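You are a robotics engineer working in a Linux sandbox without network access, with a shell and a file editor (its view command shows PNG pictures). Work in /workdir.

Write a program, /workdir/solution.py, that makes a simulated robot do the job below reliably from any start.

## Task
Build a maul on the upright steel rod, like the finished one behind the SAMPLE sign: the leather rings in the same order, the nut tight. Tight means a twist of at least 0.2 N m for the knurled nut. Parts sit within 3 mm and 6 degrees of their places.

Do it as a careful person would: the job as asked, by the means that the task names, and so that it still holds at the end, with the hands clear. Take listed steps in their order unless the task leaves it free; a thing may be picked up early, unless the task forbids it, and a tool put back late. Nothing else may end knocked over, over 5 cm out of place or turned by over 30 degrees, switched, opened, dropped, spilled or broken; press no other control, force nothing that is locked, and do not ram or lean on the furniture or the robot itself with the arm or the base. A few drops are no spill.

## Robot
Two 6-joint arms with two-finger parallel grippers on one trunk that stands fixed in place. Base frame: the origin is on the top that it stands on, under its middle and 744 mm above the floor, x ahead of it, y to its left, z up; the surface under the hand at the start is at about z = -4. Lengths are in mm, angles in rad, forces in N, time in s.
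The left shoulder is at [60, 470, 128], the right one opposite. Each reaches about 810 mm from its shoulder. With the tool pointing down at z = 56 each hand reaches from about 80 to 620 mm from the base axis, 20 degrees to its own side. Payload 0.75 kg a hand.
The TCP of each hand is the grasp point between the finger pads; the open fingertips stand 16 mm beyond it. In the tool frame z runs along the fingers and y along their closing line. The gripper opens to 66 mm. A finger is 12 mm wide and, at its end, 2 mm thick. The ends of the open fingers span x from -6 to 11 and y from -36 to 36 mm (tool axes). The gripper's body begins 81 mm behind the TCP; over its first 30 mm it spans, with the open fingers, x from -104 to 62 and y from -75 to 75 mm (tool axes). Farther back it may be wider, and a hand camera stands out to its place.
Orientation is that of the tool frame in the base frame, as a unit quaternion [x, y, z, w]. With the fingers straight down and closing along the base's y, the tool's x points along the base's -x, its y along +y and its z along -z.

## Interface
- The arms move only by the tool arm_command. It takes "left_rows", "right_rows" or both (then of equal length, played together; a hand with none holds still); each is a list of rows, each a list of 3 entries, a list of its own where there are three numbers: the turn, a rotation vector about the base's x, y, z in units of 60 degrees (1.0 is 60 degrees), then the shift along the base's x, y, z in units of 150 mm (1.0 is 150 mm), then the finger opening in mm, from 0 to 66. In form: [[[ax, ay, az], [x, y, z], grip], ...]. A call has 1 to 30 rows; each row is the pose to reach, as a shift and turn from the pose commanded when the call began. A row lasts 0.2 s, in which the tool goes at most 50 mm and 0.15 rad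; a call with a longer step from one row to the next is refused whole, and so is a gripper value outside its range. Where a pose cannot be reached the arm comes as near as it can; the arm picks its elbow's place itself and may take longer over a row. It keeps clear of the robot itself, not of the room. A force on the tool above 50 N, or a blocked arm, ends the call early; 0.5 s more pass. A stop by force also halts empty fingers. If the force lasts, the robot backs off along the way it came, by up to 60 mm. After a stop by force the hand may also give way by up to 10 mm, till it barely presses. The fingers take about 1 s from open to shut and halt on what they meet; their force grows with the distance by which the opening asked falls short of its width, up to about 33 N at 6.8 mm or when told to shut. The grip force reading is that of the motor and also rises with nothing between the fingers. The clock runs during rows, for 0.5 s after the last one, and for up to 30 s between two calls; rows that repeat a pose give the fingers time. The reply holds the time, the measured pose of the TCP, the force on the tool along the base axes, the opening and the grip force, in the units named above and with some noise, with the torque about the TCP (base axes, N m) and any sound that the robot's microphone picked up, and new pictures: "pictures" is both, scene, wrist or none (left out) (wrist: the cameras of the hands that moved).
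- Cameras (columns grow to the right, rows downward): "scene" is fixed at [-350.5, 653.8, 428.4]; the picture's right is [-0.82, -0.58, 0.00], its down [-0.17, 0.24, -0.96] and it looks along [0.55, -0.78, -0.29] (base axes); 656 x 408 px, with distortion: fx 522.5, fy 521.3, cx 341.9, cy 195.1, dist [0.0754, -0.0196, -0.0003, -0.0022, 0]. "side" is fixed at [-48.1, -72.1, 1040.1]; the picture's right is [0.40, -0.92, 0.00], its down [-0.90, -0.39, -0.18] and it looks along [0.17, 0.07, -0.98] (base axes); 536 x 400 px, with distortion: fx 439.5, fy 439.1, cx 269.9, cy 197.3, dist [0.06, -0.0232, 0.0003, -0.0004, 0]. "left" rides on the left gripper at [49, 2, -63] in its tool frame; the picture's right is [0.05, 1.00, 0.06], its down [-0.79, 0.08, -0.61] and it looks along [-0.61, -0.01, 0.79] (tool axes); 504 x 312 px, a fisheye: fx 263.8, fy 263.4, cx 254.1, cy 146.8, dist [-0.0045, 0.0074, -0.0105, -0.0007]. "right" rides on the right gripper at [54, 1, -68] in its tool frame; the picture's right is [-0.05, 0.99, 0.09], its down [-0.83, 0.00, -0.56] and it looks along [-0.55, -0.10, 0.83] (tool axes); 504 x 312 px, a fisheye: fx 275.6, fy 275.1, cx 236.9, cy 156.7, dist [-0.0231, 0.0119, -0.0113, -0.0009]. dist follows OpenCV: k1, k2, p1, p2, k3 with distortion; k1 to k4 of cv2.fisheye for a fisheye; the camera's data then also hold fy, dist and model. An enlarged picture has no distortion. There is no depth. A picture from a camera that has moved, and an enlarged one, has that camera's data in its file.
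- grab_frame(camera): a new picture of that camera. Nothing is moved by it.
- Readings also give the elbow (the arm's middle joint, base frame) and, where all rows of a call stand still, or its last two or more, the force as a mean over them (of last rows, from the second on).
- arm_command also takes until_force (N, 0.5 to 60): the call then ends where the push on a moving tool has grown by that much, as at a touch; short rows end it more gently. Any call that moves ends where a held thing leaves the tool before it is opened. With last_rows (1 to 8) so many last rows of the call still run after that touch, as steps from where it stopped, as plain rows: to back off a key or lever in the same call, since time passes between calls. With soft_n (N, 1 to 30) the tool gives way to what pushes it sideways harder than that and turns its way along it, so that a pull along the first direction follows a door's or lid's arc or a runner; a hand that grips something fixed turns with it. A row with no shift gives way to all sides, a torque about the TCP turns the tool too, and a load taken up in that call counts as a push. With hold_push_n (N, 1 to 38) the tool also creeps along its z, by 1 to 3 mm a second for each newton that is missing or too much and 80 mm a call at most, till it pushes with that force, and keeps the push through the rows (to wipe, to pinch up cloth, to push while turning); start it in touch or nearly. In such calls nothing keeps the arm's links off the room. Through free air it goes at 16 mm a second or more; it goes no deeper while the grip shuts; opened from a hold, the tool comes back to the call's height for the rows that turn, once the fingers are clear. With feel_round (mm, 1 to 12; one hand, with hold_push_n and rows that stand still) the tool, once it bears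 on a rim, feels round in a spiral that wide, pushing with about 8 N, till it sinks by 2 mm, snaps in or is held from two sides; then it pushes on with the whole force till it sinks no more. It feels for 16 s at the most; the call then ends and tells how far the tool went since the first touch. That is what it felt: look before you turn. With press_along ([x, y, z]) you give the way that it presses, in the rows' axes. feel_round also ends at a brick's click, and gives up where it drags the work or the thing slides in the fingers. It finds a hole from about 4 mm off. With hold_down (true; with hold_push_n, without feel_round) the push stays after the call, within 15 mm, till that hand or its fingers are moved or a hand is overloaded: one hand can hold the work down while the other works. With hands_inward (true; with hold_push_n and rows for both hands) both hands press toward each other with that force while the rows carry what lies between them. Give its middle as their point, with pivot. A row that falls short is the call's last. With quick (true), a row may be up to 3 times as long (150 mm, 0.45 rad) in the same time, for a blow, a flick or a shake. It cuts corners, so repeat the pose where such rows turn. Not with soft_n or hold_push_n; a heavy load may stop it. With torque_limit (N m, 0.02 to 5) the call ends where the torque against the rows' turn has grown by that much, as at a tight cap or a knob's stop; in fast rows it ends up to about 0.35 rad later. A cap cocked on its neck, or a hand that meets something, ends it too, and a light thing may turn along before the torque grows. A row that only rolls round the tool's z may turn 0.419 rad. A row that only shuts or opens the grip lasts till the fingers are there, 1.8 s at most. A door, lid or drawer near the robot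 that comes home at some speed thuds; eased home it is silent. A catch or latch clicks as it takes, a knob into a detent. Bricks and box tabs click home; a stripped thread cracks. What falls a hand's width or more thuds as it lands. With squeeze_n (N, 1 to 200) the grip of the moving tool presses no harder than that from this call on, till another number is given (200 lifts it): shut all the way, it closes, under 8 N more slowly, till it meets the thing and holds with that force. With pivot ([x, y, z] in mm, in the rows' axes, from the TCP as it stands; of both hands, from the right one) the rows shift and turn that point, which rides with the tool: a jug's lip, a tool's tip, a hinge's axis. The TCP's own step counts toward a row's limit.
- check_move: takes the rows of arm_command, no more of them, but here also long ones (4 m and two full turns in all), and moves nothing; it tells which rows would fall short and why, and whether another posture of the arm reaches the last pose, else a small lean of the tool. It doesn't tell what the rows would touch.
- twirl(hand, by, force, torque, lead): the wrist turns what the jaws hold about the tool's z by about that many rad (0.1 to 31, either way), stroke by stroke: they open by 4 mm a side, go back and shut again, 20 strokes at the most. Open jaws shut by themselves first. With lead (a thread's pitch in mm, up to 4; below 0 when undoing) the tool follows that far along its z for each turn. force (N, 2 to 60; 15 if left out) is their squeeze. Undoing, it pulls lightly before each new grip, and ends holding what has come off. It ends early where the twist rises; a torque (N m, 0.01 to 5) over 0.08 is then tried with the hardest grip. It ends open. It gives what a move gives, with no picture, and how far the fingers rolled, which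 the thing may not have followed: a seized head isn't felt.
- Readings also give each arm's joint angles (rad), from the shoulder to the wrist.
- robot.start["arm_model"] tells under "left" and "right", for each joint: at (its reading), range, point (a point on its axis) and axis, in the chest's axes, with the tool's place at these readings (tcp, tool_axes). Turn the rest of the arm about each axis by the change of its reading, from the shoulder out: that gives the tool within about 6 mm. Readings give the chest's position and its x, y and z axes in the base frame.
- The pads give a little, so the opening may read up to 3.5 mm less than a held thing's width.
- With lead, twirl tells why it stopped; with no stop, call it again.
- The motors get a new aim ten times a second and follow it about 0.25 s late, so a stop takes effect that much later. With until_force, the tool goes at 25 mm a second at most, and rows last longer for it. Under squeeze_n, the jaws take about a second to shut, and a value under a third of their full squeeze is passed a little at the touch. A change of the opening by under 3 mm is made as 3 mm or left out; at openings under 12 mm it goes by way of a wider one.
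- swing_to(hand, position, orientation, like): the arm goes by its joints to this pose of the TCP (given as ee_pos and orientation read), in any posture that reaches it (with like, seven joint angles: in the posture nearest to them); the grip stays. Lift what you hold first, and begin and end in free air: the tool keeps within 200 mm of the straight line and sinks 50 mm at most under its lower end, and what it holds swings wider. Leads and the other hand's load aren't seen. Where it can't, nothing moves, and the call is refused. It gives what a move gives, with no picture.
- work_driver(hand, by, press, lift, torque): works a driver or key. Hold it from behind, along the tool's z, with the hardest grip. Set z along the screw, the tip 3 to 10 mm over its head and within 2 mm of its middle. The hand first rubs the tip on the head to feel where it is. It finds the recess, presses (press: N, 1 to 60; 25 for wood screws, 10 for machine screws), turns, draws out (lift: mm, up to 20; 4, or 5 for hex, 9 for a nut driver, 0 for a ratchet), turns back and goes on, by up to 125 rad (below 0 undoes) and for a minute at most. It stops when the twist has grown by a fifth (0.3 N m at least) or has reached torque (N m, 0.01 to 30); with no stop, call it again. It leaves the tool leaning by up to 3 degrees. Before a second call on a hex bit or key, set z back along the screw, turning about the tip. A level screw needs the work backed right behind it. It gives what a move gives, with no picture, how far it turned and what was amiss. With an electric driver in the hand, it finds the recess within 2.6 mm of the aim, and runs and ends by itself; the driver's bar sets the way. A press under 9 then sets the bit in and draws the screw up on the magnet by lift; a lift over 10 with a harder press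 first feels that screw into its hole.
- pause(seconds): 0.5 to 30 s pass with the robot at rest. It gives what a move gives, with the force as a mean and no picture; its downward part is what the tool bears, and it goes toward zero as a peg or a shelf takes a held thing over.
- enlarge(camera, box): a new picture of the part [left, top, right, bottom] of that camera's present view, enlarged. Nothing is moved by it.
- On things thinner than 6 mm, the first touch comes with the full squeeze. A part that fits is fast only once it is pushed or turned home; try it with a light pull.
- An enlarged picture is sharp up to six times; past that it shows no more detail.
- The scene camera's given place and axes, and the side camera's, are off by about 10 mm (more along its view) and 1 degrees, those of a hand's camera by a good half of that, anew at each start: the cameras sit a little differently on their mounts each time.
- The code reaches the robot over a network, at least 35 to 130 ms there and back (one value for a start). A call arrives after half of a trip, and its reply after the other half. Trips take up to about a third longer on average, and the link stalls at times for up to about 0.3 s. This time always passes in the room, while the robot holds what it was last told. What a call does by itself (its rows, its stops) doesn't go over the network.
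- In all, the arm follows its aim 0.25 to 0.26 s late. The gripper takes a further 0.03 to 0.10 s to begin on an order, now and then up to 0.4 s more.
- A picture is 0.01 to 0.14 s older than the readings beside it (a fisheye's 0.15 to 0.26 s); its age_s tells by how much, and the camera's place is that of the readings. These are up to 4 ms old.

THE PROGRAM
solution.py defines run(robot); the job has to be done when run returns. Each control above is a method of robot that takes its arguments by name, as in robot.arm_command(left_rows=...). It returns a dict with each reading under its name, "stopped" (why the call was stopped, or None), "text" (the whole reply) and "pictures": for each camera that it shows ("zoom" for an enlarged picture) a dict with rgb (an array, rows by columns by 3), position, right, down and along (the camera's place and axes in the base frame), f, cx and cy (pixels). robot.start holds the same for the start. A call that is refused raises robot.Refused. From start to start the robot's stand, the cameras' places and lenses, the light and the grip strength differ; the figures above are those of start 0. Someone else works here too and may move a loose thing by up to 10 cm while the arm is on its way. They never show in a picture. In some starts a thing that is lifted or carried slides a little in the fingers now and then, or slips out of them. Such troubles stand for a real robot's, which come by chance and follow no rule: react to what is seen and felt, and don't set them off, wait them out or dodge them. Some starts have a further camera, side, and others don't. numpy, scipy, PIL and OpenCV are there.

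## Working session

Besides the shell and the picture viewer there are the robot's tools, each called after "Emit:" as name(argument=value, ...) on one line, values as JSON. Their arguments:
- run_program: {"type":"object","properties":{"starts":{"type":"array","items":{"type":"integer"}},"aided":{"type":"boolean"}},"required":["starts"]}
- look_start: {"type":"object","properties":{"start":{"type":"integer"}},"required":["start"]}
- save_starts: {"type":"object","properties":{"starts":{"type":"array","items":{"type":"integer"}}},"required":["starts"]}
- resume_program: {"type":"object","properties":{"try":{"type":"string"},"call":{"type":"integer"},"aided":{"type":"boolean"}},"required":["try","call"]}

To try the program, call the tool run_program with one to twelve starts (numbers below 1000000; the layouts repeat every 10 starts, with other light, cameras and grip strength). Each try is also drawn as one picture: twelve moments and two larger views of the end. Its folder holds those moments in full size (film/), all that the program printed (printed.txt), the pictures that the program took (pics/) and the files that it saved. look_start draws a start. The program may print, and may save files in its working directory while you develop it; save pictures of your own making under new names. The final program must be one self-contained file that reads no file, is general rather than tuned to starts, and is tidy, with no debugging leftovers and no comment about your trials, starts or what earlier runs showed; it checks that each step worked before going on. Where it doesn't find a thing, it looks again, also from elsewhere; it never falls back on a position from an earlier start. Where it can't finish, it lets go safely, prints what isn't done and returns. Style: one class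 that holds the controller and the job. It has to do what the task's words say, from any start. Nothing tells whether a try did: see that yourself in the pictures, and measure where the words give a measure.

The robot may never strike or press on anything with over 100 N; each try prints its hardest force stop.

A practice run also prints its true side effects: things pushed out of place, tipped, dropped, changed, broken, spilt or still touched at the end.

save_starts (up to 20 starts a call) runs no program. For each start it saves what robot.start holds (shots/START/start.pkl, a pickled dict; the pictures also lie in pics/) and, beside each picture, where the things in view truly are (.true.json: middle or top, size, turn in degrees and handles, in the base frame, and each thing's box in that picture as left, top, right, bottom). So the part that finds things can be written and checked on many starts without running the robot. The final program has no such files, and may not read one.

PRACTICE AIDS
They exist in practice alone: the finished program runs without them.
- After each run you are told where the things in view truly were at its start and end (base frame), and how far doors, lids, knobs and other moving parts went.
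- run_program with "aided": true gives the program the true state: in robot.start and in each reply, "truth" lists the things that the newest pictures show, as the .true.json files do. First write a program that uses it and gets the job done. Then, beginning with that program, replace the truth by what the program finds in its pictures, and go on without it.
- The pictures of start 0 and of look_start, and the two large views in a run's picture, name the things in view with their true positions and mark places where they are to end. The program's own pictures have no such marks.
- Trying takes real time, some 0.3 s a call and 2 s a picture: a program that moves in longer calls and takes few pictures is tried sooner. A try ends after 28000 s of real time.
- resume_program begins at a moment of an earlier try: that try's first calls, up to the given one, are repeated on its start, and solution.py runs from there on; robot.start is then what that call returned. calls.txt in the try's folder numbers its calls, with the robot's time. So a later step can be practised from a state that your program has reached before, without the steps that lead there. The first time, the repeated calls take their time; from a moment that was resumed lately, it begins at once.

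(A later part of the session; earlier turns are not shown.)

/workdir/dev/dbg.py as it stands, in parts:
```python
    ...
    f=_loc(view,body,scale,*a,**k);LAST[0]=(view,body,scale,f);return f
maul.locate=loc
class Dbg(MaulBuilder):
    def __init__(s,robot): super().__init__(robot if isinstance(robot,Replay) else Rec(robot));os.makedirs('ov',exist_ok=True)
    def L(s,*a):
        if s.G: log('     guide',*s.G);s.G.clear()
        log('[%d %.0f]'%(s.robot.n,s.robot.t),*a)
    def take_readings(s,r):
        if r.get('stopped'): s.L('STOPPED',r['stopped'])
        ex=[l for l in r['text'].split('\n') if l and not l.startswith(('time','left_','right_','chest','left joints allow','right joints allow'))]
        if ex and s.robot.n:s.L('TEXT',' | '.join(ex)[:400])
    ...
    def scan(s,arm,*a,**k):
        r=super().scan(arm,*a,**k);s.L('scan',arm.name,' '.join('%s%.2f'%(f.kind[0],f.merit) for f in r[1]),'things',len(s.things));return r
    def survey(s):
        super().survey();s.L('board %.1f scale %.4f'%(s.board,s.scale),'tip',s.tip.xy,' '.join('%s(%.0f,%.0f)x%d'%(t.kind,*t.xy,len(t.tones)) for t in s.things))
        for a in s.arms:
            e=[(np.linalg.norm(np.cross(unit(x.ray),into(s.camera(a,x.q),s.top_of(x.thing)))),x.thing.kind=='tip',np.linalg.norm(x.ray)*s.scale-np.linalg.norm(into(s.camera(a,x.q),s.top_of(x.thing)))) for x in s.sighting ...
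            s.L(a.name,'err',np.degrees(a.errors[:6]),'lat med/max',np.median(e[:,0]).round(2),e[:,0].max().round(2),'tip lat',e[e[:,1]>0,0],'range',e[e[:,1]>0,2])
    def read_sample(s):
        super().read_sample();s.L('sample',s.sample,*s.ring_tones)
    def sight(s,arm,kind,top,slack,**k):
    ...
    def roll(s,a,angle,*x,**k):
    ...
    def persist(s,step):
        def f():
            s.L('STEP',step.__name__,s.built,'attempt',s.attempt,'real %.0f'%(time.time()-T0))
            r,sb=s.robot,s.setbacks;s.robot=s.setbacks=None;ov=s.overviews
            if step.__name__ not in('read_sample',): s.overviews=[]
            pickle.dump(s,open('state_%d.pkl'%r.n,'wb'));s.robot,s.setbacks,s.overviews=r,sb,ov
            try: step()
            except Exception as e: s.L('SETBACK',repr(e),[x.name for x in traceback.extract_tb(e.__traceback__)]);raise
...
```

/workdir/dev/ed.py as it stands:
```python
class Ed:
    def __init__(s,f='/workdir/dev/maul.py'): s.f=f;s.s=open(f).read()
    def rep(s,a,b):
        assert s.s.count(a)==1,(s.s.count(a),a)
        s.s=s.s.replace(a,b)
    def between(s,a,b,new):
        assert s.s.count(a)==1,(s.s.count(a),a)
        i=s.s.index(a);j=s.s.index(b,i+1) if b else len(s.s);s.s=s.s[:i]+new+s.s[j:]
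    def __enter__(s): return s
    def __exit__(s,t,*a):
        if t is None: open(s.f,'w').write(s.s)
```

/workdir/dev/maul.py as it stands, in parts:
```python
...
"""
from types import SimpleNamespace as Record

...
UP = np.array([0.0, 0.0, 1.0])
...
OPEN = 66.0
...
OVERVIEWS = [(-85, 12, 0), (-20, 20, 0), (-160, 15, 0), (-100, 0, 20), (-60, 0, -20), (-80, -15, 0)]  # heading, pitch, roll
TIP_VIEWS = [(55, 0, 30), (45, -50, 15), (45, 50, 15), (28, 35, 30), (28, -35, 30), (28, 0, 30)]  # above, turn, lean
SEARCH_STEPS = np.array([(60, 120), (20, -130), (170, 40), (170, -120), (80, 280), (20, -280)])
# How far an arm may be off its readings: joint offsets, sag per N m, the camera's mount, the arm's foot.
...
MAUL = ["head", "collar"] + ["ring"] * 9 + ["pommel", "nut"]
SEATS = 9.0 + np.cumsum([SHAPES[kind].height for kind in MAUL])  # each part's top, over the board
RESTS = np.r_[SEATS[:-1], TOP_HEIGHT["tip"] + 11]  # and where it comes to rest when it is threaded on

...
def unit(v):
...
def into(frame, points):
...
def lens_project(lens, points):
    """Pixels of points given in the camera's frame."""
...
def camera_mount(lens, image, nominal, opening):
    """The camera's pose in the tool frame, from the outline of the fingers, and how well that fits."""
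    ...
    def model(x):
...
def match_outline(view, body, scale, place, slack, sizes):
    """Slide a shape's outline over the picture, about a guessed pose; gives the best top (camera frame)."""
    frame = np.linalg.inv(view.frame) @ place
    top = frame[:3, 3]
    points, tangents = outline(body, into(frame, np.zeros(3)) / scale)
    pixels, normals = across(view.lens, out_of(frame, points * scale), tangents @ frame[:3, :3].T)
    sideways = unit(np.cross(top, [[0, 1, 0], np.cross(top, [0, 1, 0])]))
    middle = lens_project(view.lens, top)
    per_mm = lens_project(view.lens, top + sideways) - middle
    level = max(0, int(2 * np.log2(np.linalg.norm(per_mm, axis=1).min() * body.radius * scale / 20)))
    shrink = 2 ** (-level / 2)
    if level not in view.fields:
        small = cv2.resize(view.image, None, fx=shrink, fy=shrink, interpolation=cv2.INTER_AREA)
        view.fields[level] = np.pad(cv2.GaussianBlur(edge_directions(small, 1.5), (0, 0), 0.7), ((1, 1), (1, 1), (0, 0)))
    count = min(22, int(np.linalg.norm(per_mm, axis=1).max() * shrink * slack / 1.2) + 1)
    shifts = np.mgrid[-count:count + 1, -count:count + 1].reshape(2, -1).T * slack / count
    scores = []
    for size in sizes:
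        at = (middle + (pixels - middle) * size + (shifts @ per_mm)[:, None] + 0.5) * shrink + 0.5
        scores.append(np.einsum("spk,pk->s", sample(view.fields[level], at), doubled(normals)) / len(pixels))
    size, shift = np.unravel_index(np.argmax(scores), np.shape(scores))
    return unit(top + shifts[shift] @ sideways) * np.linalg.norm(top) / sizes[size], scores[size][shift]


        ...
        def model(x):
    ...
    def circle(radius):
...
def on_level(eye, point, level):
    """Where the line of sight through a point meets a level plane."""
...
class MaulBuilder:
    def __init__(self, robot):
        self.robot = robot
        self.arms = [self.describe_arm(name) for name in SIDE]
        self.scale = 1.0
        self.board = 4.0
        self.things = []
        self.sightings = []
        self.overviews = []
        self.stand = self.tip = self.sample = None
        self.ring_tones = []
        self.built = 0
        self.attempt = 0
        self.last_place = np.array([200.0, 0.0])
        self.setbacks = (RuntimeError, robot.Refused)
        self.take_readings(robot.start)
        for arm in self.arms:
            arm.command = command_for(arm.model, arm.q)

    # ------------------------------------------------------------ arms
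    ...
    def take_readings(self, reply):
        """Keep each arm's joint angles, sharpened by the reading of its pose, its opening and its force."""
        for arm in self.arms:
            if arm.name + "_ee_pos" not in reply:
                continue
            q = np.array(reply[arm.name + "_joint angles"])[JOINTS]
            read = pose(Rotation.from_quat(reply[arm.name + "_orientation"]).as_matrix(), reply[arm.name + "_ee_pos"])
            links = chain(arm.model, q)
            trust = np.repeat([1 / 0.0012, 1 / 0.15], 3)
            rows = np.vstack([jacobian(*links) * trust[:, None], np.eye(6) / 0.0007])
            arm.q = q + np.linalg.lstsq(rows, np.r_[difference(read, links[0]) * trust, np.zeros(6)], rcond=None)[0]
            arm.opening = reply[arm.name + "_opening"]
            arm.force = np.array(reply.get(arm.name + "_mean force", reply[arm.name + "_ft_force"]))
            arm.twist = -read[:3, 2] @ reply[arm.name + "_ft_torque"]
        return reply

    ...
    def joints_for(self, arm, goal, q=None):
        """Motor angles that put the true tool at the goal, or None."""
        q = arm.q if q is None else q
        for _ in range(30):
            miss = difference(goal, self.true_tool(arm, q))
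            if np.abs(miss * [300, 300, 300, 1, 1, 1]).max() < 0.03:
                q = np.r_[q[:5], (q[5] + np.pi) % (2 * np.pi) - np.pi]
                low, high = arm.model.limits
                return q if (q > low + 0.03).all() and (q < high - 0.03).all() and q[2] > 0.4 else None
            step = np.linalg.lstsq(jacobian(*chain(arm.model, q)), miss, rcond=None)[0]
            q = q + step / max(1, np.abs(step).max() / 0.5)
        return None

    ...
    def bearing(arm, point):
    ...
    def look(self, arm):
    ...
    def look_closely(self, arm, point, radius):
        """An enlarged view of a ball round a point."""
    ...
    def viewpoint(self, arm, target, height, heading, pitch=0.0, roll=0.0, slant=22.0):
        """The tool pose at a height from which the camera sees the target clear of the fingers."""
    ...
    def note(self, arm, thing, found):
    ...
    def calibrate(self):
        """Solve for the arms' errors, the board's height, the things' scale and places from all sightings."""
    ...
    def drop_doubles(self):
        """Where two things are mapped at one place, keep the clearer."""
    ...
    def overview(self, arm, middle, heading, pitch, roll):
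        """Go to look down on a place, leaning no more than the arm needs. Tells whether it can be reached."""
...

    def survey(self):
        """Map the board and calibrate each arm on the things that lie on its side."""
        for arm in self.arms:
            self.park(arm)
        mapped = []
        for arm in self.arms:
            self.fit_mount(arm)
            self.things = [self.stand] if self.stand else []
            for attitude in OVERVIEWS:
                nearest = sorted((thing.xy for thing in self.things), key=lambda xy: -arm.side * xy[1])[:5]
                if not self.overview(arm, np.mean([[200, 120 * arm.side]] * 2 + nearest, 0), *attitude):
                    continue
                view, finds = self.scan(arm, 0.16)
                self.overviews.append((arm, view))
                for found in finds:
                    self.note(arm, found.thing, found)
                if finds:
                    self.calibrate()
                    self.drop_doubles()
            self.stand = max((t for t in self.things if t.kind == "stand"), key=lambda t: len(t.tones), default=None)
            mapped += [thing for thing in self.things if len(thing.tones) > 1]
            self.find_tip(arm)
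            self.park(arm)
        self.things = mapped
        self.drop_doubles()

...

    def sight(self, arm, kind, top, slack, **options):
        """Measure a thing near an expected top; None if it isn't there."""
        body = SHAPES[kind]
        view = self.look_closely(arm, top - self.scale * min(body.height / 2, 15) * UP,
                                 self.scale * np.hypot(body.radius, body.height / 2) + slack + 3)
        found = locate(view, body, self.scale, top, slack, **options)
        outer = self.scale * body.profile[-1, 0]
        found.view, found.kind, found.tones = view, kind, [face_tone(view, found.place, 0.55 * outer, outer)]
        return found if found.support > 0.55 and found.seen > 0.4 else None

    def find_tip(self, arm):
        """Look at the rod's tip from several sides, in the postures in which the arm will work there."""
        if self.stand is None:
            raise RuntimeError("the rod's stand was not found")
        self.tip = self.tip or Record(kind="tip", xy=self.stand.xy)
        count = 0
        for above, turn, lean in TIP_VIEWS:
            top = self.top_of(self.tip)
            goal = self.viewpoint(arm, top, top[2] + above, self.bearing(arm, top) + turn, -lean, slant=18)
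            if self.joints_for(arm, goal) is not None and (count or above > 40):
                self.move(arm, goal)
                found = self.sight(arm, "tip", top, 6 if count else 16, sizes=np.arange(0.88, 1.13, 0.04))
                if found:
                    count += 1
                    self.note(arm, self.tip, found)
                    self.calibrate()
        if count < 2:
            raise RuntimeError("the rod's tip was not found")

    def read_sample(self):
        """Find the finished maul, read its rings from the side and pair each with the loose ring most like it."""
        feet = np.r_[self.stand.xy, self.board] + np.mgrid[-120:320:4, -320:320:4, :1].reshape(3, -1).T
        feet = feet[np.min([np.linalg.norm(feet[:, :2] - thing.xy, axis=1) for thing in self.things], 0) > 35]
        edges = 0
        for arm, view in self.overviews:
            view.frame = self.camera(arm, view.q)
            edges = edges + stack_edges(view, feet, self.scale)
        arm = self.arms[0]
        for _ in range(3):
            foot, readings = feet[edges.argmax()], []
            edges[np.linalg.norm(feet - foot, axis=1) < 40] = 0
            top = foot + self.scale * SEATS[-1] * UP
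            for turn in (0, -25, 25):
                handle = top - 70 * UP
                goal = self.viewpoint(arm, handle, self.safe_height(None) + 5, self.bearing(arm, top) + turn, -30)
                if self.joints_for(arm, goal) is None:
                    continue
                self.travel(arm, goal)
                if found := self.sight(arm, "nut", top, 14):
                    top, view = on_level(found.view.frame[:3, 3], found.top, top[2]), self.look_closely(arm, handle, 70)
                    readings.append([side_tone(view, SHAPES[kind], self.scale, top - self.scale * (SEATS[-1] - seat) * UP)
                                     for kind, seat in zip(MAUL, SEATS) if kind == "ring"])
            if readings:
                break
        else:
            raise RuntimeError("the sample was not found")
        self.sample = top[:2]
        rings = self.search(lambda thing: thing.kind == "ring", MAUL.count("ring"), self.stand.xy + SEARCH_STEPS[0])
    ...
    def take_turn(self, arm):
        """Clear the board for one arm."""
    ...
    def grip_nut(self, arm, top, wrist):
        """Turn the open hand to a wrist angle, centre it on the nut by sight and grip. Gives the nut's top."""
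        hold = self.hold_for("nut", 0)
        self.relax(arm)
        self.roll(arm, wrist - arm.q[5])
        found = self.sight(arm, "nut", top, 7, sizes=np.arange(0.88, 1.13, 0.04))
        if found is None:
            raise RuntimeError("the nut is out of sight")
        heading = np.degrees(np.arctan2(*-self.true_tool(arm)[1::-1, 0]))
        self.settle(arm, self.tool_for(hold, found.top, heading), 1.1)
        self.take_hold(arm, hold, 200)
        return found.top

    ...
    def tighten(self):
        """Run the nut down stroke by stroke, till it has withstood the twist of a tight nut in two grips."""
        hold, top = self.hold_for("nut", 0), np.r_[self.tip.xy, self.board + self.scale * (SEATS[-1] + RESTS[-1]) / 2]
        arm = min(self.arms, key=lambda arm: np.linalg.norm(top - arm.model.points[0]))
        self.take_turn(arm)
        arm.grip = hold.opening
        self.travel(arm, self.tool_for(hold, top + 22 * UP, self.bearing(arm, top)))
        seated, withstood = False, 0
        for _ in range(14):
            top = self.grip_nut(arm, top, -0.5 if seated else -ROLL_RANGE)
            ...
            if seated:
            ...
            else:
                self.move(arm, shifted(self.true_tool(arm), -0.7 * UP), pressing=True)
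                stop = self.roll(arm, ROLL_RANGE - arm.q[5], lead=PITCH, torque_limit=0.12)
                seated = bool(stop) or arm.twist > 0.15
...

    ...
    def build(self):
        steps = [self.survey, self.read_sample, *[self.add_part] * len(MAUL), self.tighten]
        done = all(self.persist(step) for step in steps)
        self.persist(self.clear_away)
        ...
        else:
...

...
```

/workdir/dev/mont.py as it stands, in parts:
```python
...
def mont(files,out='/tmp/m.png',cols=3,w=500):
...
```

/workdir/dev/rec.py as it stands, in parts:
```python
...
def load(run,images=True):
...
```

View /workdir/runs/020_start46/film.png

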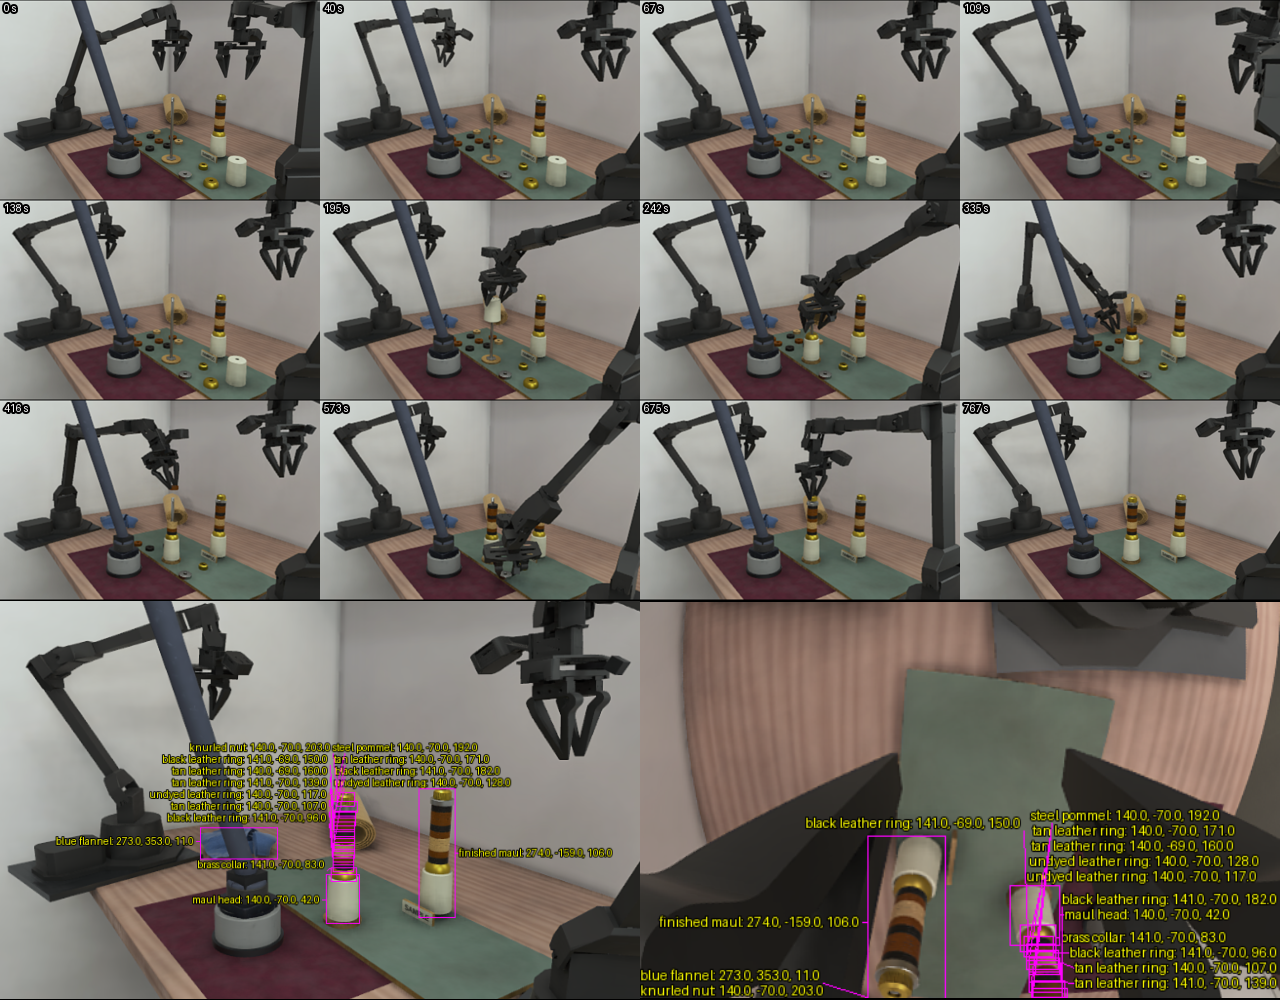

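```bash
cd /workdir && r=runs/020_start43; python3 - <<'E'
import sys;sys.path.insert(0,'dev')
from rec import *
from mont import *
r='runs/020_start43';cs=load(r,False)
f=lambda n:list(cs[n]['reply']['pictures'].values())[0]['file']
mont([f(239),glob.glob(r+'/ov/0239*')[0],f(479),glob.glob(r+'/ov/0479*')[0]]+sorted(glob.glob(r+'/ov/*check_seat*'))[:8]+sorted(glob.glob(r+'/ov/*check_seat*'))[-3:],cols=5,w=260)
for c in cs[520:580]:
    for t in c['reply'].get('truth',[]):
        if 'collar' in t['name'] and c['n'] in (525,531,535,553): print(c['n'],t)
E
grep -A22 "STEP add_part 1 attempt 0" $r/dbg.txt | cut -c1-190; grep check_seat runs/020_*/dbg.txt | cut -d' ' -f6-20 | cut -c1-70 | paste - -
```

```text
525 {'name': 'brass collar', 'centre': [130.0, -121.0, 14.0], 'size': [45.0, 45.0, 16.0], 'yaw': -27.0, 'tilt': 0, 'foot_top_z': [6.0, 22.0]}
531 {'name': 'brass collar', 'centre': [129.0, -122.0, 37.0], 'size': [45.0, 45.0, 16.0], 'yaw': -27.0, 'tilt': 0, 'foot_top_z': [29.0, 45.0]}
535 {'name': 'brass collar', 'centre': [131.0, -120.0, 14.0], 'size': [45.0, 45.0, 16.0], 'yaw': -30.0, 'tilt': 0, 'foot_top_z': [6.0, 22.0]}
553 {'name': 'brass collar', 'centre': [131.0, -120.0, 14.0], 'size': [45.0, 45.0, 16.0], 'yaw': -30.0, 'tilt': 0, 'foot_top_z': [6.0, 22.0]}
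[522 314] STEP add_part 1 attempt 0 real 496
[522 314] plan 1 collar [ 129.92 -121.14] ('right', 64, 76, 'lean 30 merit 15.4') 0.4s
[524 319]  sight pick collar OK d [-0.09 -0.    0.92] sup 0.97 seen 1.00 score 0.61 tilt 0.0 
[525 321]  settle 1 [-0.99 -0.66 -1.22] F [ 0.1 -2.6  0.7]
[526 321]  sight pick collar OK d [-0.16 -0.19  0.  ] sup 0.97 seen 1.00 score 0.65 tilt 0.0 
[527 323]  settle 1 [-0.56  0.77  0.76] F [-1.1  0.5  0.7]
[528 323]  sight pick collar OK d [ 0.07  0.14 -0.02] sup 0.95 seen 1.00 score 0.50 tilt 0.0 
[531 326]  sight measure_hold collar OK d [0.03 0.59 0.95] sup 0.99 seen 0.88 score 0.49 tilt 0.6 
[531 326]  hold [-3.1   0.22  5.95] change deg [-0.12  0.04  0.07] mm [-0.94  0.22 -0.56] open 44.5 w 45.1
[532 328] STOPPED stopped in row 6 (right hand): the held thing left the tool; the commanded pose is now the measured one
[532 328] TEXT stopped in row 6 (right hand): the held thing left the tool; the commanded pose is now the measured one
[532 328] SETBACK RuntimeError('the right hand was stopped: stopped in row 6 (right hand): the held thing left the tool; the commanded pose is now the measured one') ['f', 'add_part', 'threa
[534 331] STEP add_part 1 attempt 1 real 513
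[553 334] scan right r1.36 r1.38 c1.36 r1.27 r1.39 n1.41 r1.36 p1.16 h1.18 r1.38 things 14
[553 334] plan 1 collar [ 132.07 -121.61] ('right', 63, 76, 'lean 30 merit 15.4') 0.4s
[555 342]  sight pick collar OK d [-1.32  1.02  0.86] sup 0.98 seen 1.00 score 0.60 tilt 0.0 
[556 344]  settle 1 [-0.55 -0.77 -0.48] F [-0.4 -4.   2.1]
[557 344]  sight pick collar OK d [ 0.09 -0.19  0.11] sup 0.97 seen 1.00 score 0.65 tilt 0.0 
[558 345]  settle 1 [-0.17  0.46  0.42] F [-0.4  1.2  1.7]
[559 345]  sight pick collar OK d [-0.02  0.02  0.01] sup 0.96 seen 1.00 score 0.51 tilt 0.0 
[562 349]  sight measure_hold collar OK d [0.22 0.96 1.11] sup 0.99 seen 0.87 score 0.47 tilt 0.5 
[562 349]  hold [-3.66  0.23  5.67] change deg [ 0.07  0.03 -0.04] mm [-1.38  0.23 -0.49] open 44.5 w 45.1
[564 353]  sight measure_hold collar OK d [ 0.01 -0.01  0.01] sup 1.00 seen 0.87 score 0.50 tilt 0.1 
head OK d [-0.99 -1.34 -1.27] sup 0.85 seen 0.68 score 0.42 tilt 0.0 	collar OK d [-1.14 -0.42 -1.17] sup 0.89 seen 1.00 score 0.44 tilt 0.0
ring OK d [-0.68  2.14 -0.14] sup 0.73 seen 1.00 score 0.48 tilt 0.0	ring OK d [ 0.27  0.14 -0.98] sup 0.93 seen 1.00 score 0.43 tilt
ring OK d [ 0.81 -0.35 -1.21] sup 0.89 seen 1.00 score 0.29 tilt 0.0	ring OK d [ 0.45 -0.52 -1.22] sup 0.89 seen 1.00 score 0.28 tilt 0.0
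ring OK d [ 0.75  0.15 -1.34] sup 0.85 seen 1.00 score 0.42 tilt	ring OK d [ 0.01 -0.78 -1.41] sup 0.89 seen 1.00 score 0.42 tilt 0.0
ring OK d [-0.39 -0.31 -1.54] sup 0.89 seen 1.00 score 0.36 tilt 0.0 	ring OK d [-0.09 -0.27 -1.49] sup 0.94 seen 1.00 score 0.33 tilt 0.0 
ring OK d [ 0.8  -0.28 -1.72] sup 0.86 seen 1.00 score 0.43 tilt	pommel OK d [ 0.49 -0.42 -1.75] sup 0.91 seen 1.00 score 0.34 tilt 0.0
nut OK d [-0.14 -0.63 -0.86] sup 0.87 seen 1.00 score 0.46 tilt 0.0 	head OK d [-0.67  0.39 -1.15] sup 0.81 seen 0.79 score 0.39 tilt 0.0
collar OK d [ 0.36 -0.06 -1.08] sup 0.90 seen 1.00 score 0.50 tilt 0.0	ring OK d [ 0.5   0.72 -1.42] sup 0.83 seen 1.00 score 0.52
ring OK d [ 0.07  0.81 -1.44] sup 0.91 seen 1.00 score 0.47 tilt	ring OK d [-0.33 -0.42 -1.29] sup 0.88 seen 1.00 score 0.42 tilt 0.0 
ring OK d [-0.28 -0.5  -1.2 ] sup 0.88 seen 1.00 score 0.34 tilt	ring OK d [ 0.25  0.09 -1.46] sup 0.84 seen 1.00 score 0.46 tilt
ring OK d [-0.27 -0.54 -1.45] sup 0.90 seen 1.00 score 0.36 tilt 0.0 	ring OK d [ 0.12  0.51 -1.43] sup 0.89 seen 1.00 score 0.40 tilt
ring OK d [-0.11 -0.05 -1.47] sup 0.86 seen 1.00 score 0.39 tilt 0.0 	ring OK d [ 0.66 -0.2  -1.43] sup 0.85 seen 1.00 score 0.42 tilt
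pommel OK d [-0.3  -0.79 -1.96] sup 0.93 seen 1.00 score 0.34 tilt 0.0	nut OK d [ 0.36 -0.07 -0.28] sup 0.93 seen 1.00 score 0.48 tilt 0.0
```

View /tmp/m.png

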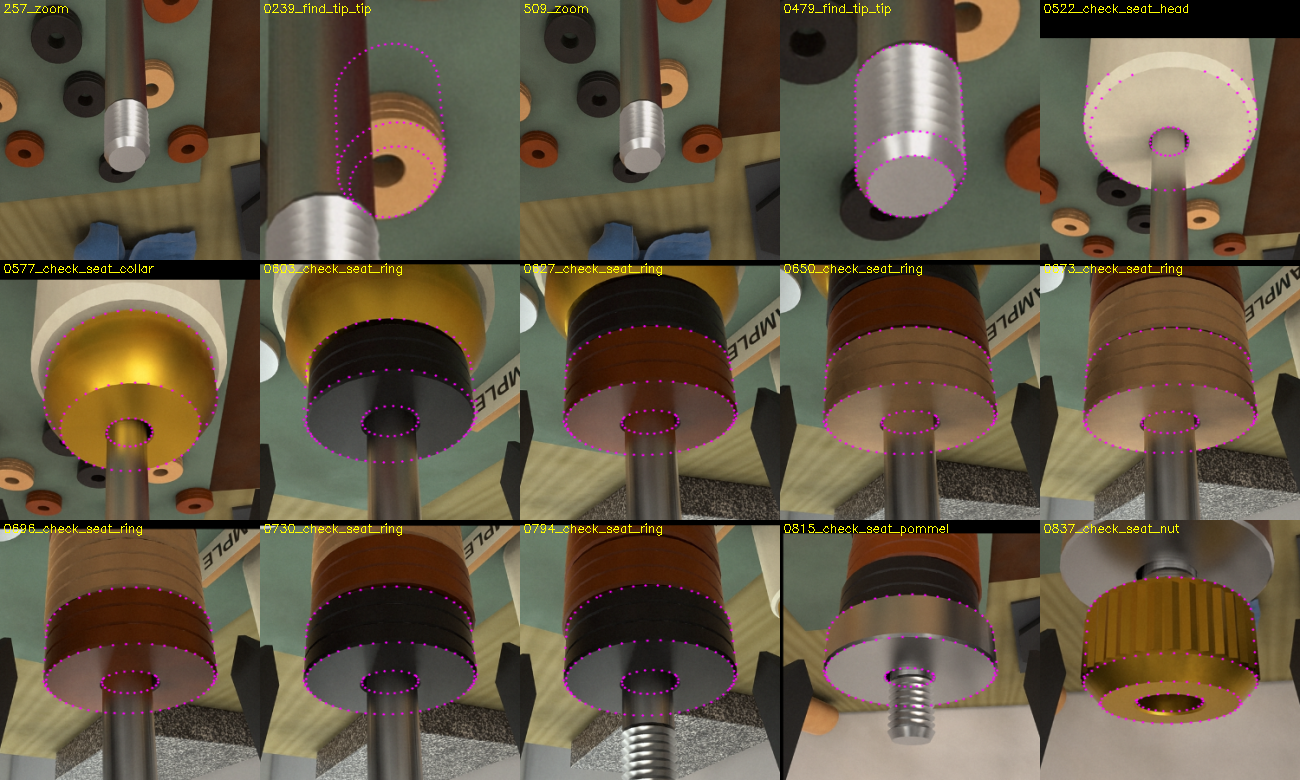

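```bash
cd /workdir/dev && python3 - <<'E'
from ed import Ed
with Ed() as e:
    e.rep("from types import","from functools import partial\nfrom types import")
    e.rep("SEATS = 9.0 +","SEATS = 7.8 +")
    e.rep('TOP_HEIGHT["tip"] + 11]','TOP_HEIGHT["tip"] + 10.5]')
    e.rep("count = min(22, int(","count = min(60, int(")
    e.rep('''                low, high = arm.model.limits
                return q if (q > low + 0.03).all() and (q < high - 0.03).all() and q[2] > 0.4 else None
''','''                low, high = arm.model.limits + [[0.03, 0.03, 0.37, 0.03, 0.03, 0.03], [-0.03] * 6]
                stuck = (arm.q < low) | (arm.q > high)
                return q if ((q > low) & (q < high) | stuck & (np.abs(q - arm.q) < 0.1)).all() else None
''')
    e.rep('''            arm.opening = reply[arm.name + "_opening"]
''','''            arm.wrist = arm.q[5] * np.sign(links[1][5] @ read[:3, 2])
            arm.opening = reply[arm.name + "_opening"]
''')
    e.rep("wrist - arm.q[5])","wrist - arm.wrist)")
    e.rep("ROLL_RANGE - arm.q[5]","ROLL_RANGE - arm.wrist")
    e.between("    def survey(self","    def sight(self",'''    def survey(self, arm):
        """Map the board on an arm's side, and calibrate the arm on the things that lie there."""
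        mapped, self.things = self.things, [self.stand] if self.stand else []
        centre = np.multiply(SURVEY_CENTRES[self.attempt], [1, arm.side])
        try:
            for attitude in OVERVIEWS:
                nearest = sorted((thing.xy for thing in self.things), key=lambda xy: -arm.side * xy[1])[:5]
                if not self.overview(arm, np.mean([centre, centre, *nearest], 0), *attitude):
                    continue
                view, finds = self.scan(arm, 0.16)
                self.overviews.append((arm, view))
                for found in finds:
                    self.note(arm, found.thing, found)
                if finds:
                    self.calibrate()
                    self.drop_doubles()
        finally:
            self.things = mapped + [thing for thing in self.things if len(thing.tones) > 1]
        self.stand = max((t for t in self.things if t.kind == "stand"), key=lambda t: len(t.tones), default=None)
        self.drop_doubles()
        if self.stand is None:
            raise RuntimeError("the rod's stand was not found")

    def fit_mount(self, arm):
        """Find how the camera sits on the hand, from the fingers in two pictures with different backgrounds."""
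        if self.attempt:
            self.roll(arm, 0.4 * arm.side)
        mount, fit = camera_mount(arm.lens, (self.look(arm).image + arm.lens["rgb"]) / 2, arm.mount, OPEN)
        if fit < 0.4:
            raise RuntimeError(f"the {arm.name} camera does not show the fingers")
        arm.mount = mount

''')
    e.rep('''        if self.stand is None:
            raise RuntimeError("the rod's stand was not found")
        self.tip = self.tip or''','''        self.tip = self.tip or''')
    e.rep('''            goal = self.viewpoint(arm, top, top[2] + above, self.bearing(arm, top) + turn, -lean, slant=18)
''','''            heading = self.bearing(arm, top) + turn + RETRY_TURNS[self.attempt]
            goal = self.viewpoint(arm, top, top[2] + above, heading, -lean, slant=18)
''')
    e.rep('''SEARCH_STEPS =''','''SURVEY_CENTRES = [(200, 120), (170, 20), (300, 40), (240, 230), (150, 160)]  # one for each try
RETRY_TURNS = [0, 18, -18, 36, -36]
SEARCH_STEPS =''')
    e.rep('''        arm = self.arms[0]
        for _ in range(3):''','''        arm = self.arms[self.attempt % 2]
        self.take_turn(arm)
        for _ in range(3):''')
    e.rep("top, view = on_level(found.view.frame[:3, 3], found.top, top[2]), self.look_closely(arm, handle, 70)","top, view = found.top, self.look_closely(arm, handle, 70)")
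    e.rep('''        steps = [self.survey, self.read_sample, *[self.add_part] * len(MAUL), self.tighten]
''','''        looking = [partial(step, arm) for arm in self.arms for step in (self.fit_mount, self.survey, self.find_tip)]
        steps = [self.clear_away, *looking, self.read_sample, *[self.add_part] * len(MAUL), self.tighten]
''')
    e.rep('''        for arm in self.arms:
            self.take_turn(arm)
''','''        for arm in self.arms[::-1]:
            self.take_turn(arm)
''')
with Ed('/workdir/dev/dbg.py') as e:
    e.rep("    def survey(s):\n        super().survey();","    def report(s):\n        ")
    e.rep("super().read_sample();","s.report();super().read_sample();")
    e.rep("        def f():\n","        nm=getattr(step,'func',step).__name__\n        def f():\n")
    e.rep("s.L('STEP',step.__name__,","s.L('STEP',nm,")
    e.rep("if step.__name__ not in","if nm not in")
    e.rep("maul.locate=loc\n","""maul.locate=loc
_st=maul.side_tone;ST={}
def st(view,body,scale,top):
    im=ST.setdefault(id(view),(len(ST),view,np.clip(view.image[...,::-1],0,255).astype(np.uint8).copy()))
    f=unit((view.frame[:3,3]-top)*[1,1,0])
    for d in (.3,.75): cv2.circle(im[2],tuple(lens_project(view.lens,into(view.frame,top+scale*body.radius*f-d*scale*body.height*UP)).round().astype(int)),2,(255,0,255),-1)
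    cv2.imwrite('ov/sample%d.png'%im[0],im[2]);return _st(view,body,scale,top)
maul.side_tone=st
""")
E
cd /workdir; python3 -c "import solution"; grep -A70 "STEP tighten" runs/020_start46/dbg.txt | grep -E "gap|guide|roll [0-9]" | cut -c1-150
```

```text
[611 626]  nut gap 8.05 32.8
[613 631]  roll 5.59 got 5.59 d [-1.14  0.34 -1.06] F [-0.2  3.   0.5] T 0.04 25.6
[620 641]  nut gap 6.78 33.2
[622 646]  roll 5.60 got 5.60 d [-0.55  0.03 -1.49] F [0.1 1.5 4.1] T 0.03 25.4
[630 657]  nut gap 5.42 33.2
[632 662]  roll 5.60 got 5.59 d [-0.1   0.15 -1.07] F [1.  4.6 2.6] T -0.00 25.6
[638 670]  nut gap 4.16 32.5
[640 675]  roll 5.60 got 5.60 d [-0.37 -1.53 -0.95] F [-0.3 -1.7 -0.3] T 0.02 25.4
[647 685]  nut gap 3.00 32.8
[649 690]  roll 5.60 got 5.59 d [-0.28 -0.48 -1.55] F [-1.3 -4.   2.7] T 0.08 25.6
[655 699]  nut gap 1.51 32.7
[657 703]  roll 5.60 got 5.59 d [ 0.31 -0.9  -1.43] F [ 0.8 -1.2 -0.3] T 0.04 25.8
[664 713]  nut gap 0.36 33.2
[666 718]  roll 5.60 got 5.58 d [ 0.28 -0.56 -1.67] F [-0.6 -2.1  2.2] T 0.14 26.0
[672 726]  nut gap -0.97 33.5
[674 729]  roll 5.60 got 0.46 d [-0.22  0.36 -0.27] F [0.5 1.9 0.4] T -0.26 25.8
[678 734]  roll 1.90 got 1.89 d [-0.38  0.91  0.46] F [-0.7 -0.4 -1.2] T -0.01 39.7
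[681 737]  nut gap -1.33 32.9
     guide T0.14 T0.20 T0.27 T0.41 T0.36 T0.31 T0.29 T0.33 T0.42
[697 755]  nut gap -1.16 32.9
     guide T0.44 T0.35 T0.27 T0.27 T0.32 T0.45
```

Emit:
run_program(starts=[50,51,52,54,55,57], aided=true)

```text
start 50: the program ran to its end; ended at 789 s after 702 calls; force stops 0; side effects: none; picture: runs/021_start50/film.png
truly, at the start (base frame, mm): maul head middle [141.0, -193.0, 42.0], turned 124.0 degrees; brass collar middle [56.0, -152.0, 13.0], turned -1.0 degrees; black leather ring middle [208.0, 119.0, 11.0], turned -89.0 degrees; tan leather ring middle [281.0, 106.0, 11.0], turned 172.0 degrees; undyed leather ring middle [307.0, 233.0, 11.0], turned -13.0 degrees; undyed leather ring middle [154.0, 214.0, 11.0], turned 173.0 degrees; tan leather ring middle [225.0, 258.0, 11.0], turned 93.0 degrees; black leather ring middle [140.0, 129.0, 11.0], turned -125.0 degrees; tan leather ring middle [174.0, 271.0, 11.0], turned 37.0 degrees; tan leather ring middle [230.0, 171.0, 11.0], turned 113.0 degrees; black leather ring middle [296.0, 172.0, 11.0], turned -70.0 degrees; steel pommel middle [82.0, -81.0, 10.0], turned -57.0 degrees; knurled nut middle [142.0, -120.0, 13.0], turned 61.0 degrees; finished maul middle [274.0, -76.0, 120.0], turned -105.0 degrees; maul rod middle [134.0, 27.0, 118.0], turned -105.0 degrees; maul job board middle [206.0, 7.0, 12.0], turned -105.0 degrees
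truly, at the end (base frame, mm): maul head middle [134.0, 27.0, 50.0], turned 126.0 degrees; brass collar middle [134.0, 27.0, 95.0], turned 12.0 degrees; black leather ring middle [134.0, 27.0, 202.0], turned -101.0 degrees; tan leather ring middle [134.0, 27.0, 190.0], turned 149.0 degrees; undyed leather ring middle [134.0, 27.0, 132.0], turned -41.0 degrees; undyed leather ring middle [134.0, 27.0, 144.0], turned 171.0 degrees; tan leather ring middle [134.0, 27.0, 155.0], turned 73.0 degrees; black leather ring middle [135.0, 26.0, 109.0], turned -119.0 degrees; tan leather ring middle [135.0, 27.0, 121.0], turned -7.0 degrees; tan leather ring middle [134.0, 27.0, 178.0], turned 100.0 degrees; black leather ring middle [134.0, 27.0, 167.0], turned -138.0 degrees; steel pommel middle [134.0, 27.0, 212.0], turned -56.0 degrees; knurled nut middle [134.0, 27.0, 225.0], turned -33.0 degrees; blue flannel middle [293.0, 441.0, 16.0], its own corners [[337.0, 421.0, -4.0], [269.0, 367.0, 4.0], [189.0, 416.0, -2.0], [327.0, 534.0, -4.0]], 23% lying open; granite stamping slab middle [331.0, -534.0, 21.0], turned -98.0 degrees; finished maul middle [274.0, -76.0, 120.0], turned -105.0 degrees
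The maul is built and its nut is tight.

start 51: the program ran to its end; ended at 753 s after 697 calls; force stops 0; side effects: none; picture: runs/021_start51/film.png
truly, at the start (base frame, mm): maul head middle [179.0, -224.0, 45.0], turned -32.0 degrees; brass collar middle [124.0, -179.0, 16.0], turned 166.0 degrees; black leather ring middle [179.0, 191.0, 14.0], turned 114.0 degrees; tan leather ring middle [183.0, 255.0, 14.0], turned -137.0 degrees; undyed leather ring middle [323.0, 231.0, 14.0], turned 64.0 degrees; undyed leather ring middle [299.0, 95.0, 14.0], turned 161.0 degrees; tan leather ring middle [255.0, 228.0, 14.0], turned -89.0 degrees; black leather ring middle [156.0, 131.0, 14.0], turned 118.0 degrees; tan leather ring middle [255.0, 154.0, 14.0], turned -61.0 degrees; tan leather ring middle [230.0, 93.0, 14.0], turned 69.0 degrees; black leather ring middle [305.0, 144.0, 14.0], turned 46.0 degrees; steel pommel middle [138.0, -98.0, 13.0], turned -163.0 degrees; knurled nut middle [181.0, -136.0, 16.0], turned 31.0 degrees; maul rod middle [160.0, 8.0, 123.0], turned -101.0 degrees; granite stamping slab middle [388.0, -532.0, 23.0], turned -94.0 degrees; finished maul middle [309.0, -86.0, 124.0], turned -101.0 degrees
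truly, at the end (base frame, mm): maul head middle [160.0, 8.0, 54.0], turned -22.0 degrees; brass collar middle [160.0, 7.0, 100.0], turned 175.0 degrees; black leather ring middle [161.0, 8.0, 113.0], turned 109.0 degrees; tan leather ring middle [160.0, 8.0, 125.0], turned -145.0 degrees; undyed leather ring middle [161.0, 7.0, 137.0], turned 9.0 degrees; undyed leather ring middle [161.0, 7.0, 149.0], turned 166.0 degrees; tan leather ring middle [160.0, 7.0, 161.0], turned -105.0 degrees; black leather ring middle [161.0, 8.0, 172.0], turned 124.0 degrees; tan leather ring middle [160.0, 8.0, 184.0], turned -100.0 degrees; tan leather ring middle [160.0, 7.0, 196.0], turned 64.0 degrees; black leather ring middle [160.0, 7.0, 208.0], turned 27.0 degrees; steel pommel middle [161.0, 8.0, 218.0], turned 144.0 degrees; knurled nut middle [160.0, 8.0, 231.0], turned -9.0 degrees; blue flannel middle [288.0, 432.0, 18.0], its own corners [[334.0, 416.0, -1.0], [271.0, 357.0, 7.0], [187.0, 400.0, 0.0], [316.0, 527.0, -1.0]], 23% lying open; finished maul middle [309.0, -86.0, 124.0], turned -101.0 degrees; granite stamping slab middle [388.0, -532.0, 23.0], turned -94.0 degrees
Setback: something is in the left hand's way.
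The maul is built and its nut is tight.

start 52: the program ran to its end; ended at 726 s after 665 calls; force stops 0; side effects: none; picture: runs/021_start52/film.png
truly, at the start (base frame, mm): maul head middle [156.0, -271.0, 34.0], turned -123.0 degrees; brass collar middle [83.0, -237.0, 8.0], turned -144.0 degrees; black leather ring middle [156.0, 29.0, 6.0], turned 125.0 degrees; tan leather ring middle [207.0, 17.0, 6.0], turned 59.0 degrees; undyed leather ring middle [237.0, 134.0, 6.0], turned -137.0 degrees; undyed leather ring middle [274.0, 50.0, 6.0], turned 46.0 degrees; tan leather ring middle [291.0, 90.0, 6.0], turned 23.0 degrees; black leather ring middle [164.0, 81.0, 6.0], turned 48.0 degrees; tan leather ring middle [216.0, 87.0, 6.0], turned 59.0 degrees; tan leather ring middle [273.0, -9.0, 6.0], turned -79.0 degrees; black leather ring middle [170.0, 134.0, 6.0], turned -43.0 degrees; steel pommel middle [99.0, -187.0, 5.0], turned 142.0 degrees; knurled nut middle [168.0, -173.0, 8.0], turned 100.0 degrees; finished maul middle [275.0, -162.0, 103.0], turned -102.0 degrees; maul rod middle [145.0, -77.0, 102.0], turned -102.0 degrees; maul job board middle [210.0, -90.0, 7.0], turned -102.0 degrees
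truly, at the end (base frame, mm): maul head middle [145.0, -77.0, 41.0], turned -120.0 degrees; brass collar middle [144.0, -77.0, 81.0], turned -149.0 degrees; black leather ring middle [145.0, -77.0, 177.0], turned 95.0 degrees; tan leather ring middle [145.0, -77.0, 166.0], turned -17.0 degrees; undyed leather ring middle [145.0, -76.0, 114.0], turned -157.0 degrees; undyed leather ring middle [145.0, -76.0, 125.0], turned 12.0 degrees; tan leather ring middle [145.0, -76.0, 104.0], turned 2.0 degrees; black leather ring middle [145.0, -76.0, 145.0], turned -6.0 degrees; tan leather ring middle [145.0, -77.0, 156.0], turned 41.0 degrees; tan leather ring middle [145.0, -76.0, 135.0], turned -112.0 degrees; black leather ring middle [145.0, -77.0, 94.0], turned -34.0 degrees; steel pommel middle [145.0, -77.0, 186.0], turned 142.0 degrees; knurled nut middle [145.0, -76.0, 197.0], turned -88.0 degrees; blue flannel middle [273.0, 347.0, 12.0], its own corners [[319.0, 330.0, -8.0], [254.0, 272.0, 1.0], [171.0, 317.0, -6.0], [303.0, 442.0, -8.0]], 23% lying open; finished maul middle [275.0, -162.0, 103.0], turned -102.0 degrees; maul rod middle [145.0, -76.0, 102.0], turned -105.0 degrees
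The maul is built and its nut is tight.

start 54: the program ran to its end; ended at 756 s after 684 calls; force stops 0; side effects: none; picture: runs/021_start54/film.png
truly, at the start (base frame, mm): maul head middle [134.0, -293.0, 40.0], turned -75.0 degrees; brass collar middle [88.0, -251.0, 12.0], turned -170.0 degrees; black leather ring middle [195.0, 15.0, 10.0], turned 42.0 degrees; tan leather ring middle [140.0, 46.0, 10.0], turned 79.0 degrees; undyed leather ring middle [222.0, 156.0, 10.0], turned -102.0 degrees; undyed leather ring middle [219.0, 66.0, 10.0], turned 91.0 degrees; tan leather ring middle [297.0, 124.0, 10.0], turned 136.0 degrees; black leather ring middle [287.0, 70.0, 10.0], turned 59.0 degrees; tan leather ring middle [158.0, 91.0, 10.0], turned 42.0 degrees; tan leather ring middle [161.0, 182.0, 10.0], turned -100.0 degrees; black leather ring middle [256.0, -13.0, 10.0], turned 75.0 degrees; steel pommel middle [71.0, -178.0, 9.0], turned 172.0 degrees; knurled nut middle [172.0, -194.0, 12.0], turned 17.0 degrees; finished maul middle [269.0, -169.0, 118.0], turned -103.0 degrees; maul rod middle [128.0, -71.0, 116.0], turned -103.0 degrees; maul job board middle [199.0, -88.0, 11.0], turned -103.0 degrees
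truly, at the end (base frame, mm): maul head middle [130.0, -64.0, 51.0], turned -62.0 degrees; brass collar middle [132.0, -55.0, 95.0], turned -143.0 degrees; black leather ring middle [134.0, -42.0, 164.0], turned 19.0 degrees; tan leather ring middle [135.0, -39.0, 176.0], turned 92.0 degrees; undyed leather ring middle [133.0, -48.0, 131.0], turned -106.0 degrees; undyed leather ring middle [133.0, -46.0, 142.0], turned 63.0 degrees; tan leather ring middle [132.0, -51.0, 119.0], turned 95.0 degrees; black leather ring middle [132.0, -53.0, 108.0], turned 65.0 degrees; tan leather ring middle [134.0, -44.0, 153.0], turned 49.0 degrees; tan leather ring middle [136.0, -37.0, 187.0], turned -93.0 degrees; black leather ring middle [137.0, -35.0, 198.0], turned 62.0 degrees; steel pommel middle [137.0, -33.0, 208.0], turned -166.0 degrees; knurled nut middle [137.0, -31.0, 221.0], turned -57.0 degrees; finished maul middle [269.0, -170.0, 118.0], turned -103.0 degrees; blue flannel middle [275.0, 348.0, 15.0], its own corners [[320.0, 329.0, -5.0], [253.0, 273.0, 3.0], [172.0, 320.0, -3.0], [307.0, 441.0, -5.0]], 23% lying open; maul rod middle [132.0, -51.0, 117.0], turned -103.0 degrees
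Setback: the ring is no longer where it was.
Setback: the nut is out of sight.
Setback: the nut is out of sight.
Setback: the nut is out of sight.
Setback: the nut is out of sight.
Setback: the nut is out of sight.
Not done: 0 parts are missing on the rod, and the nut is not known to be tight.

start 55: the program ran to its end; ended at 768 s after 668 calls; force stops 0; side effects: none; picture: runs/021_start55/film.png
truly, at the start (base frame, mm): maul head middle [207.0, -216.0, 41.0], turned 106.0 degrees; brass collar middle [115.0, -179.0, 13.0], turned -137.0 degrees; black leather ring middle [173.0, 254.0, 11.0], turned -138.0 degrees; tan leather ring middle [292.0, 89.0, 11.0], turned 30.0 degrees; undyed leather ring middle [237.0, 132.0, 11.0], turned 91.0 degrees; undyed leather ring middle [241.0, 226.0, 11.0], turned -112.0 degrees; tan leather ring middle [170.0, 156.0, 11.0], turned 27.0 degrees; black leather ring middle [161.0, 96.0, 11.0], turned -115.0 degrees; tan leather ring middle [303.0, 149.0, 11.0], turned 84.0 degrees; tan leather ring middle [220.0, 89.0, 11.0], turned 18.0 degrees; black leather ring middle [318.0, 202.0, 11.0], turned -148.0 degrees; steel pommel middle [109.0, -89.0, 10.0], turned 67.0 degrees; knurled nut middle [199.0, -103.0, 13.0], turned -42.0 degrees; finished maul middle [301.0, -89.0, 117.0], turned -101.0 degrees; maul rod middle [158.0, 2.0, 115.0], turned -101.0 degrees; maul job board middle [228.0, -12.0, 12.0], turned -101.0 degrees
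truly, at the end (base frame, mm): maul head middle [158.0, 2.0, 49.0], turned 118.0 degrees; brass collar middle [158.0, 2.0, 93.0], turned -118.0 degrees; black leather ring middle [158.0, 2.0, 106.0], turned -143.0 degrees; tan leather ring middle [158.0, 1.0, 174.0], turned 16.0 degrees; undyed leather ring middle [157.0, 2.0, 140.0], turned 84.0 degrees; undyed leather ring middle [158.0, 2.0, 129.0], turned -113.0 degrees; tan leather ring middle [158.0, 2.0, 118.0], turned 28.0 degrees; black leather ring middle [157.0, 1.0, 196.0], turned -114.0 degrees; tan leather ring middle [158.0, 2.0, 151.0], turned 82.0 degrees; tan leather ring middle [157.0, 1.0, 185.0], turned 42.0 degrees; black leather ring middle [157.0, 1.0, 163.0], turned -172.0 degrees; steel pommel middle [158.0, 2.0, 207.0], turned 80.0 degrees; knurled nut middle [158.0, 2.0, 219.0], turned -58.0 degrees; blue flannel middle [284.0, 427.0, 16.0], its own corners [[330.0, 410.0, -3.0], [266.0, 351.0, 5.0], [183.0, 395.0, -2.0], [312.0, 521.0, -3.0]], 23% lying open; finished maul middle [301.0, -89.0, 117.0], turned -101.0 degrees; granite stamping slab middle [402.0, -564.0, 21.0], turned -104.0 degrees
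The maul is built and its nut is tight.

start 57: the program ran to its end; ended at 821 s after 758 calls; force stops 0; side effects: none; picture: runs/021_start57/film.png
truly, at the start (base frame, mm): maul head middle [242.0, -164.0, 39.0], turned 62.0 degrees; brass collar middle [147.0, -128.0, 10.0], turned 119.0 degrees; black leather ring middle [269.0, 206.0, 8.0], turned 38.0 degrees; tan leather ring middle [209.0, 316.0, 8.0], turned 146.0 degrees; undyed leather ring middle [205.0, 170.0, 8.0], turned 100.0 degrees; undyed leather ring middle [268.0, 305.0, 8.0], turned 47.0 degrees; tan leather ring middle [363.0, 283.0, 8.0], turned 177.0 degrees; black leather ring middle [333.0, 133.0, 8.0], turned -10.0 degrees; tan leather ring middle [340.0, 225.0, 8.0], turned -7.0 degrees; tan leather ring middle [197.0, 253.0, 8.0], turned -140.0 degrees; black leather ring middle [258.0, 158.0, 8.0], turned 38.0 degrees; steel pommel middle [150.0, -38.0, 7.0], turned -170.0 degrees; knurled nut middle [219.0, -73.0, 10.0], turned 166.0 degrees; blue flannel middle [320.0, 492.0, 12.0], its own corners [[366.0, 476.0, -7.0], [303.0, 416.0, 1.0], [219.0, 459.0, -5.0], [347.0, 587.0, -7.0]], 23% lying open; granite stamping slab middle [456.0, -461.0, 17.0], turned -111.0 degrees; maul rod middle [195.0, 66.0, 116.0], turned -100.0 degrees
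truly, at the end (base frame, mm): maul head middle [195.0, 66.0, 48.0], turned 83.0 degrees; brass collar middle [195.0, 65.0, 93.0], turned 150.0 degrees; black leather ring middle [195.0, 67.0, 107.0], turned 46.0 degrees; tan leather ring middle [196.0, 65.0, 154.0], turned 162.0 degrees; undyed leather ring middle [196.0, 65.0, 142.0], turned 47.0 degrees; undyed leather ring middle [196.0, 66.0, 130.0], turned -20.0 degrees; tan leather ring middle [196.0, 66.0, 119.0], turned 162.0 degrees; black leather ring middle [195.0, 65.0, 166.0], turned -49.0 degrees; tan leather ring middle [195.0, 67.0, 189.0], turned -15.0 degrees; tan leather ring middle [196.0, 66.0, 177.0], turned -128.0 degrees; black leather ring middle [195.0, 66.0, 201.0], turned 47.0 degrees; steel pommel middle [196.0, 67.0, 211.0], turned -171.0 degrees; knurled nut middle [195.0, 66.0, 224.0], turned 143.0 degrees; blue flannel middle [320.0, 492.0, 12.0], its own corners [[366.0, 476.0, -7.0], [303.0, 416.0, 1.0], [219.0, 459.0, -5.0], [347.0, 587.0, -7.0]], 23% lying open; maul rod middle [195.0, 66.0, 116.0], turned -103.0 degrees; granite stamping slab middle [456.0, -461.0, 17.0], turned -111.0 degrees
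Setback: the right hand was stopped: stopped in row 7 (right hand): the held thing left the tool; the commanded pose is now the measured one.
Setback: the ring is no longer where it was.
Setback: the right hand was stopped: stopped in row 6 (right hand): the held thing left the tool; the commanded pose is now the measured one.
Setback: the right hand was stopped: stopped in row 6 (right hand): the held thing left the tool; the commanded pose is now the measured one.
The maul is built and its nut is tight.
```

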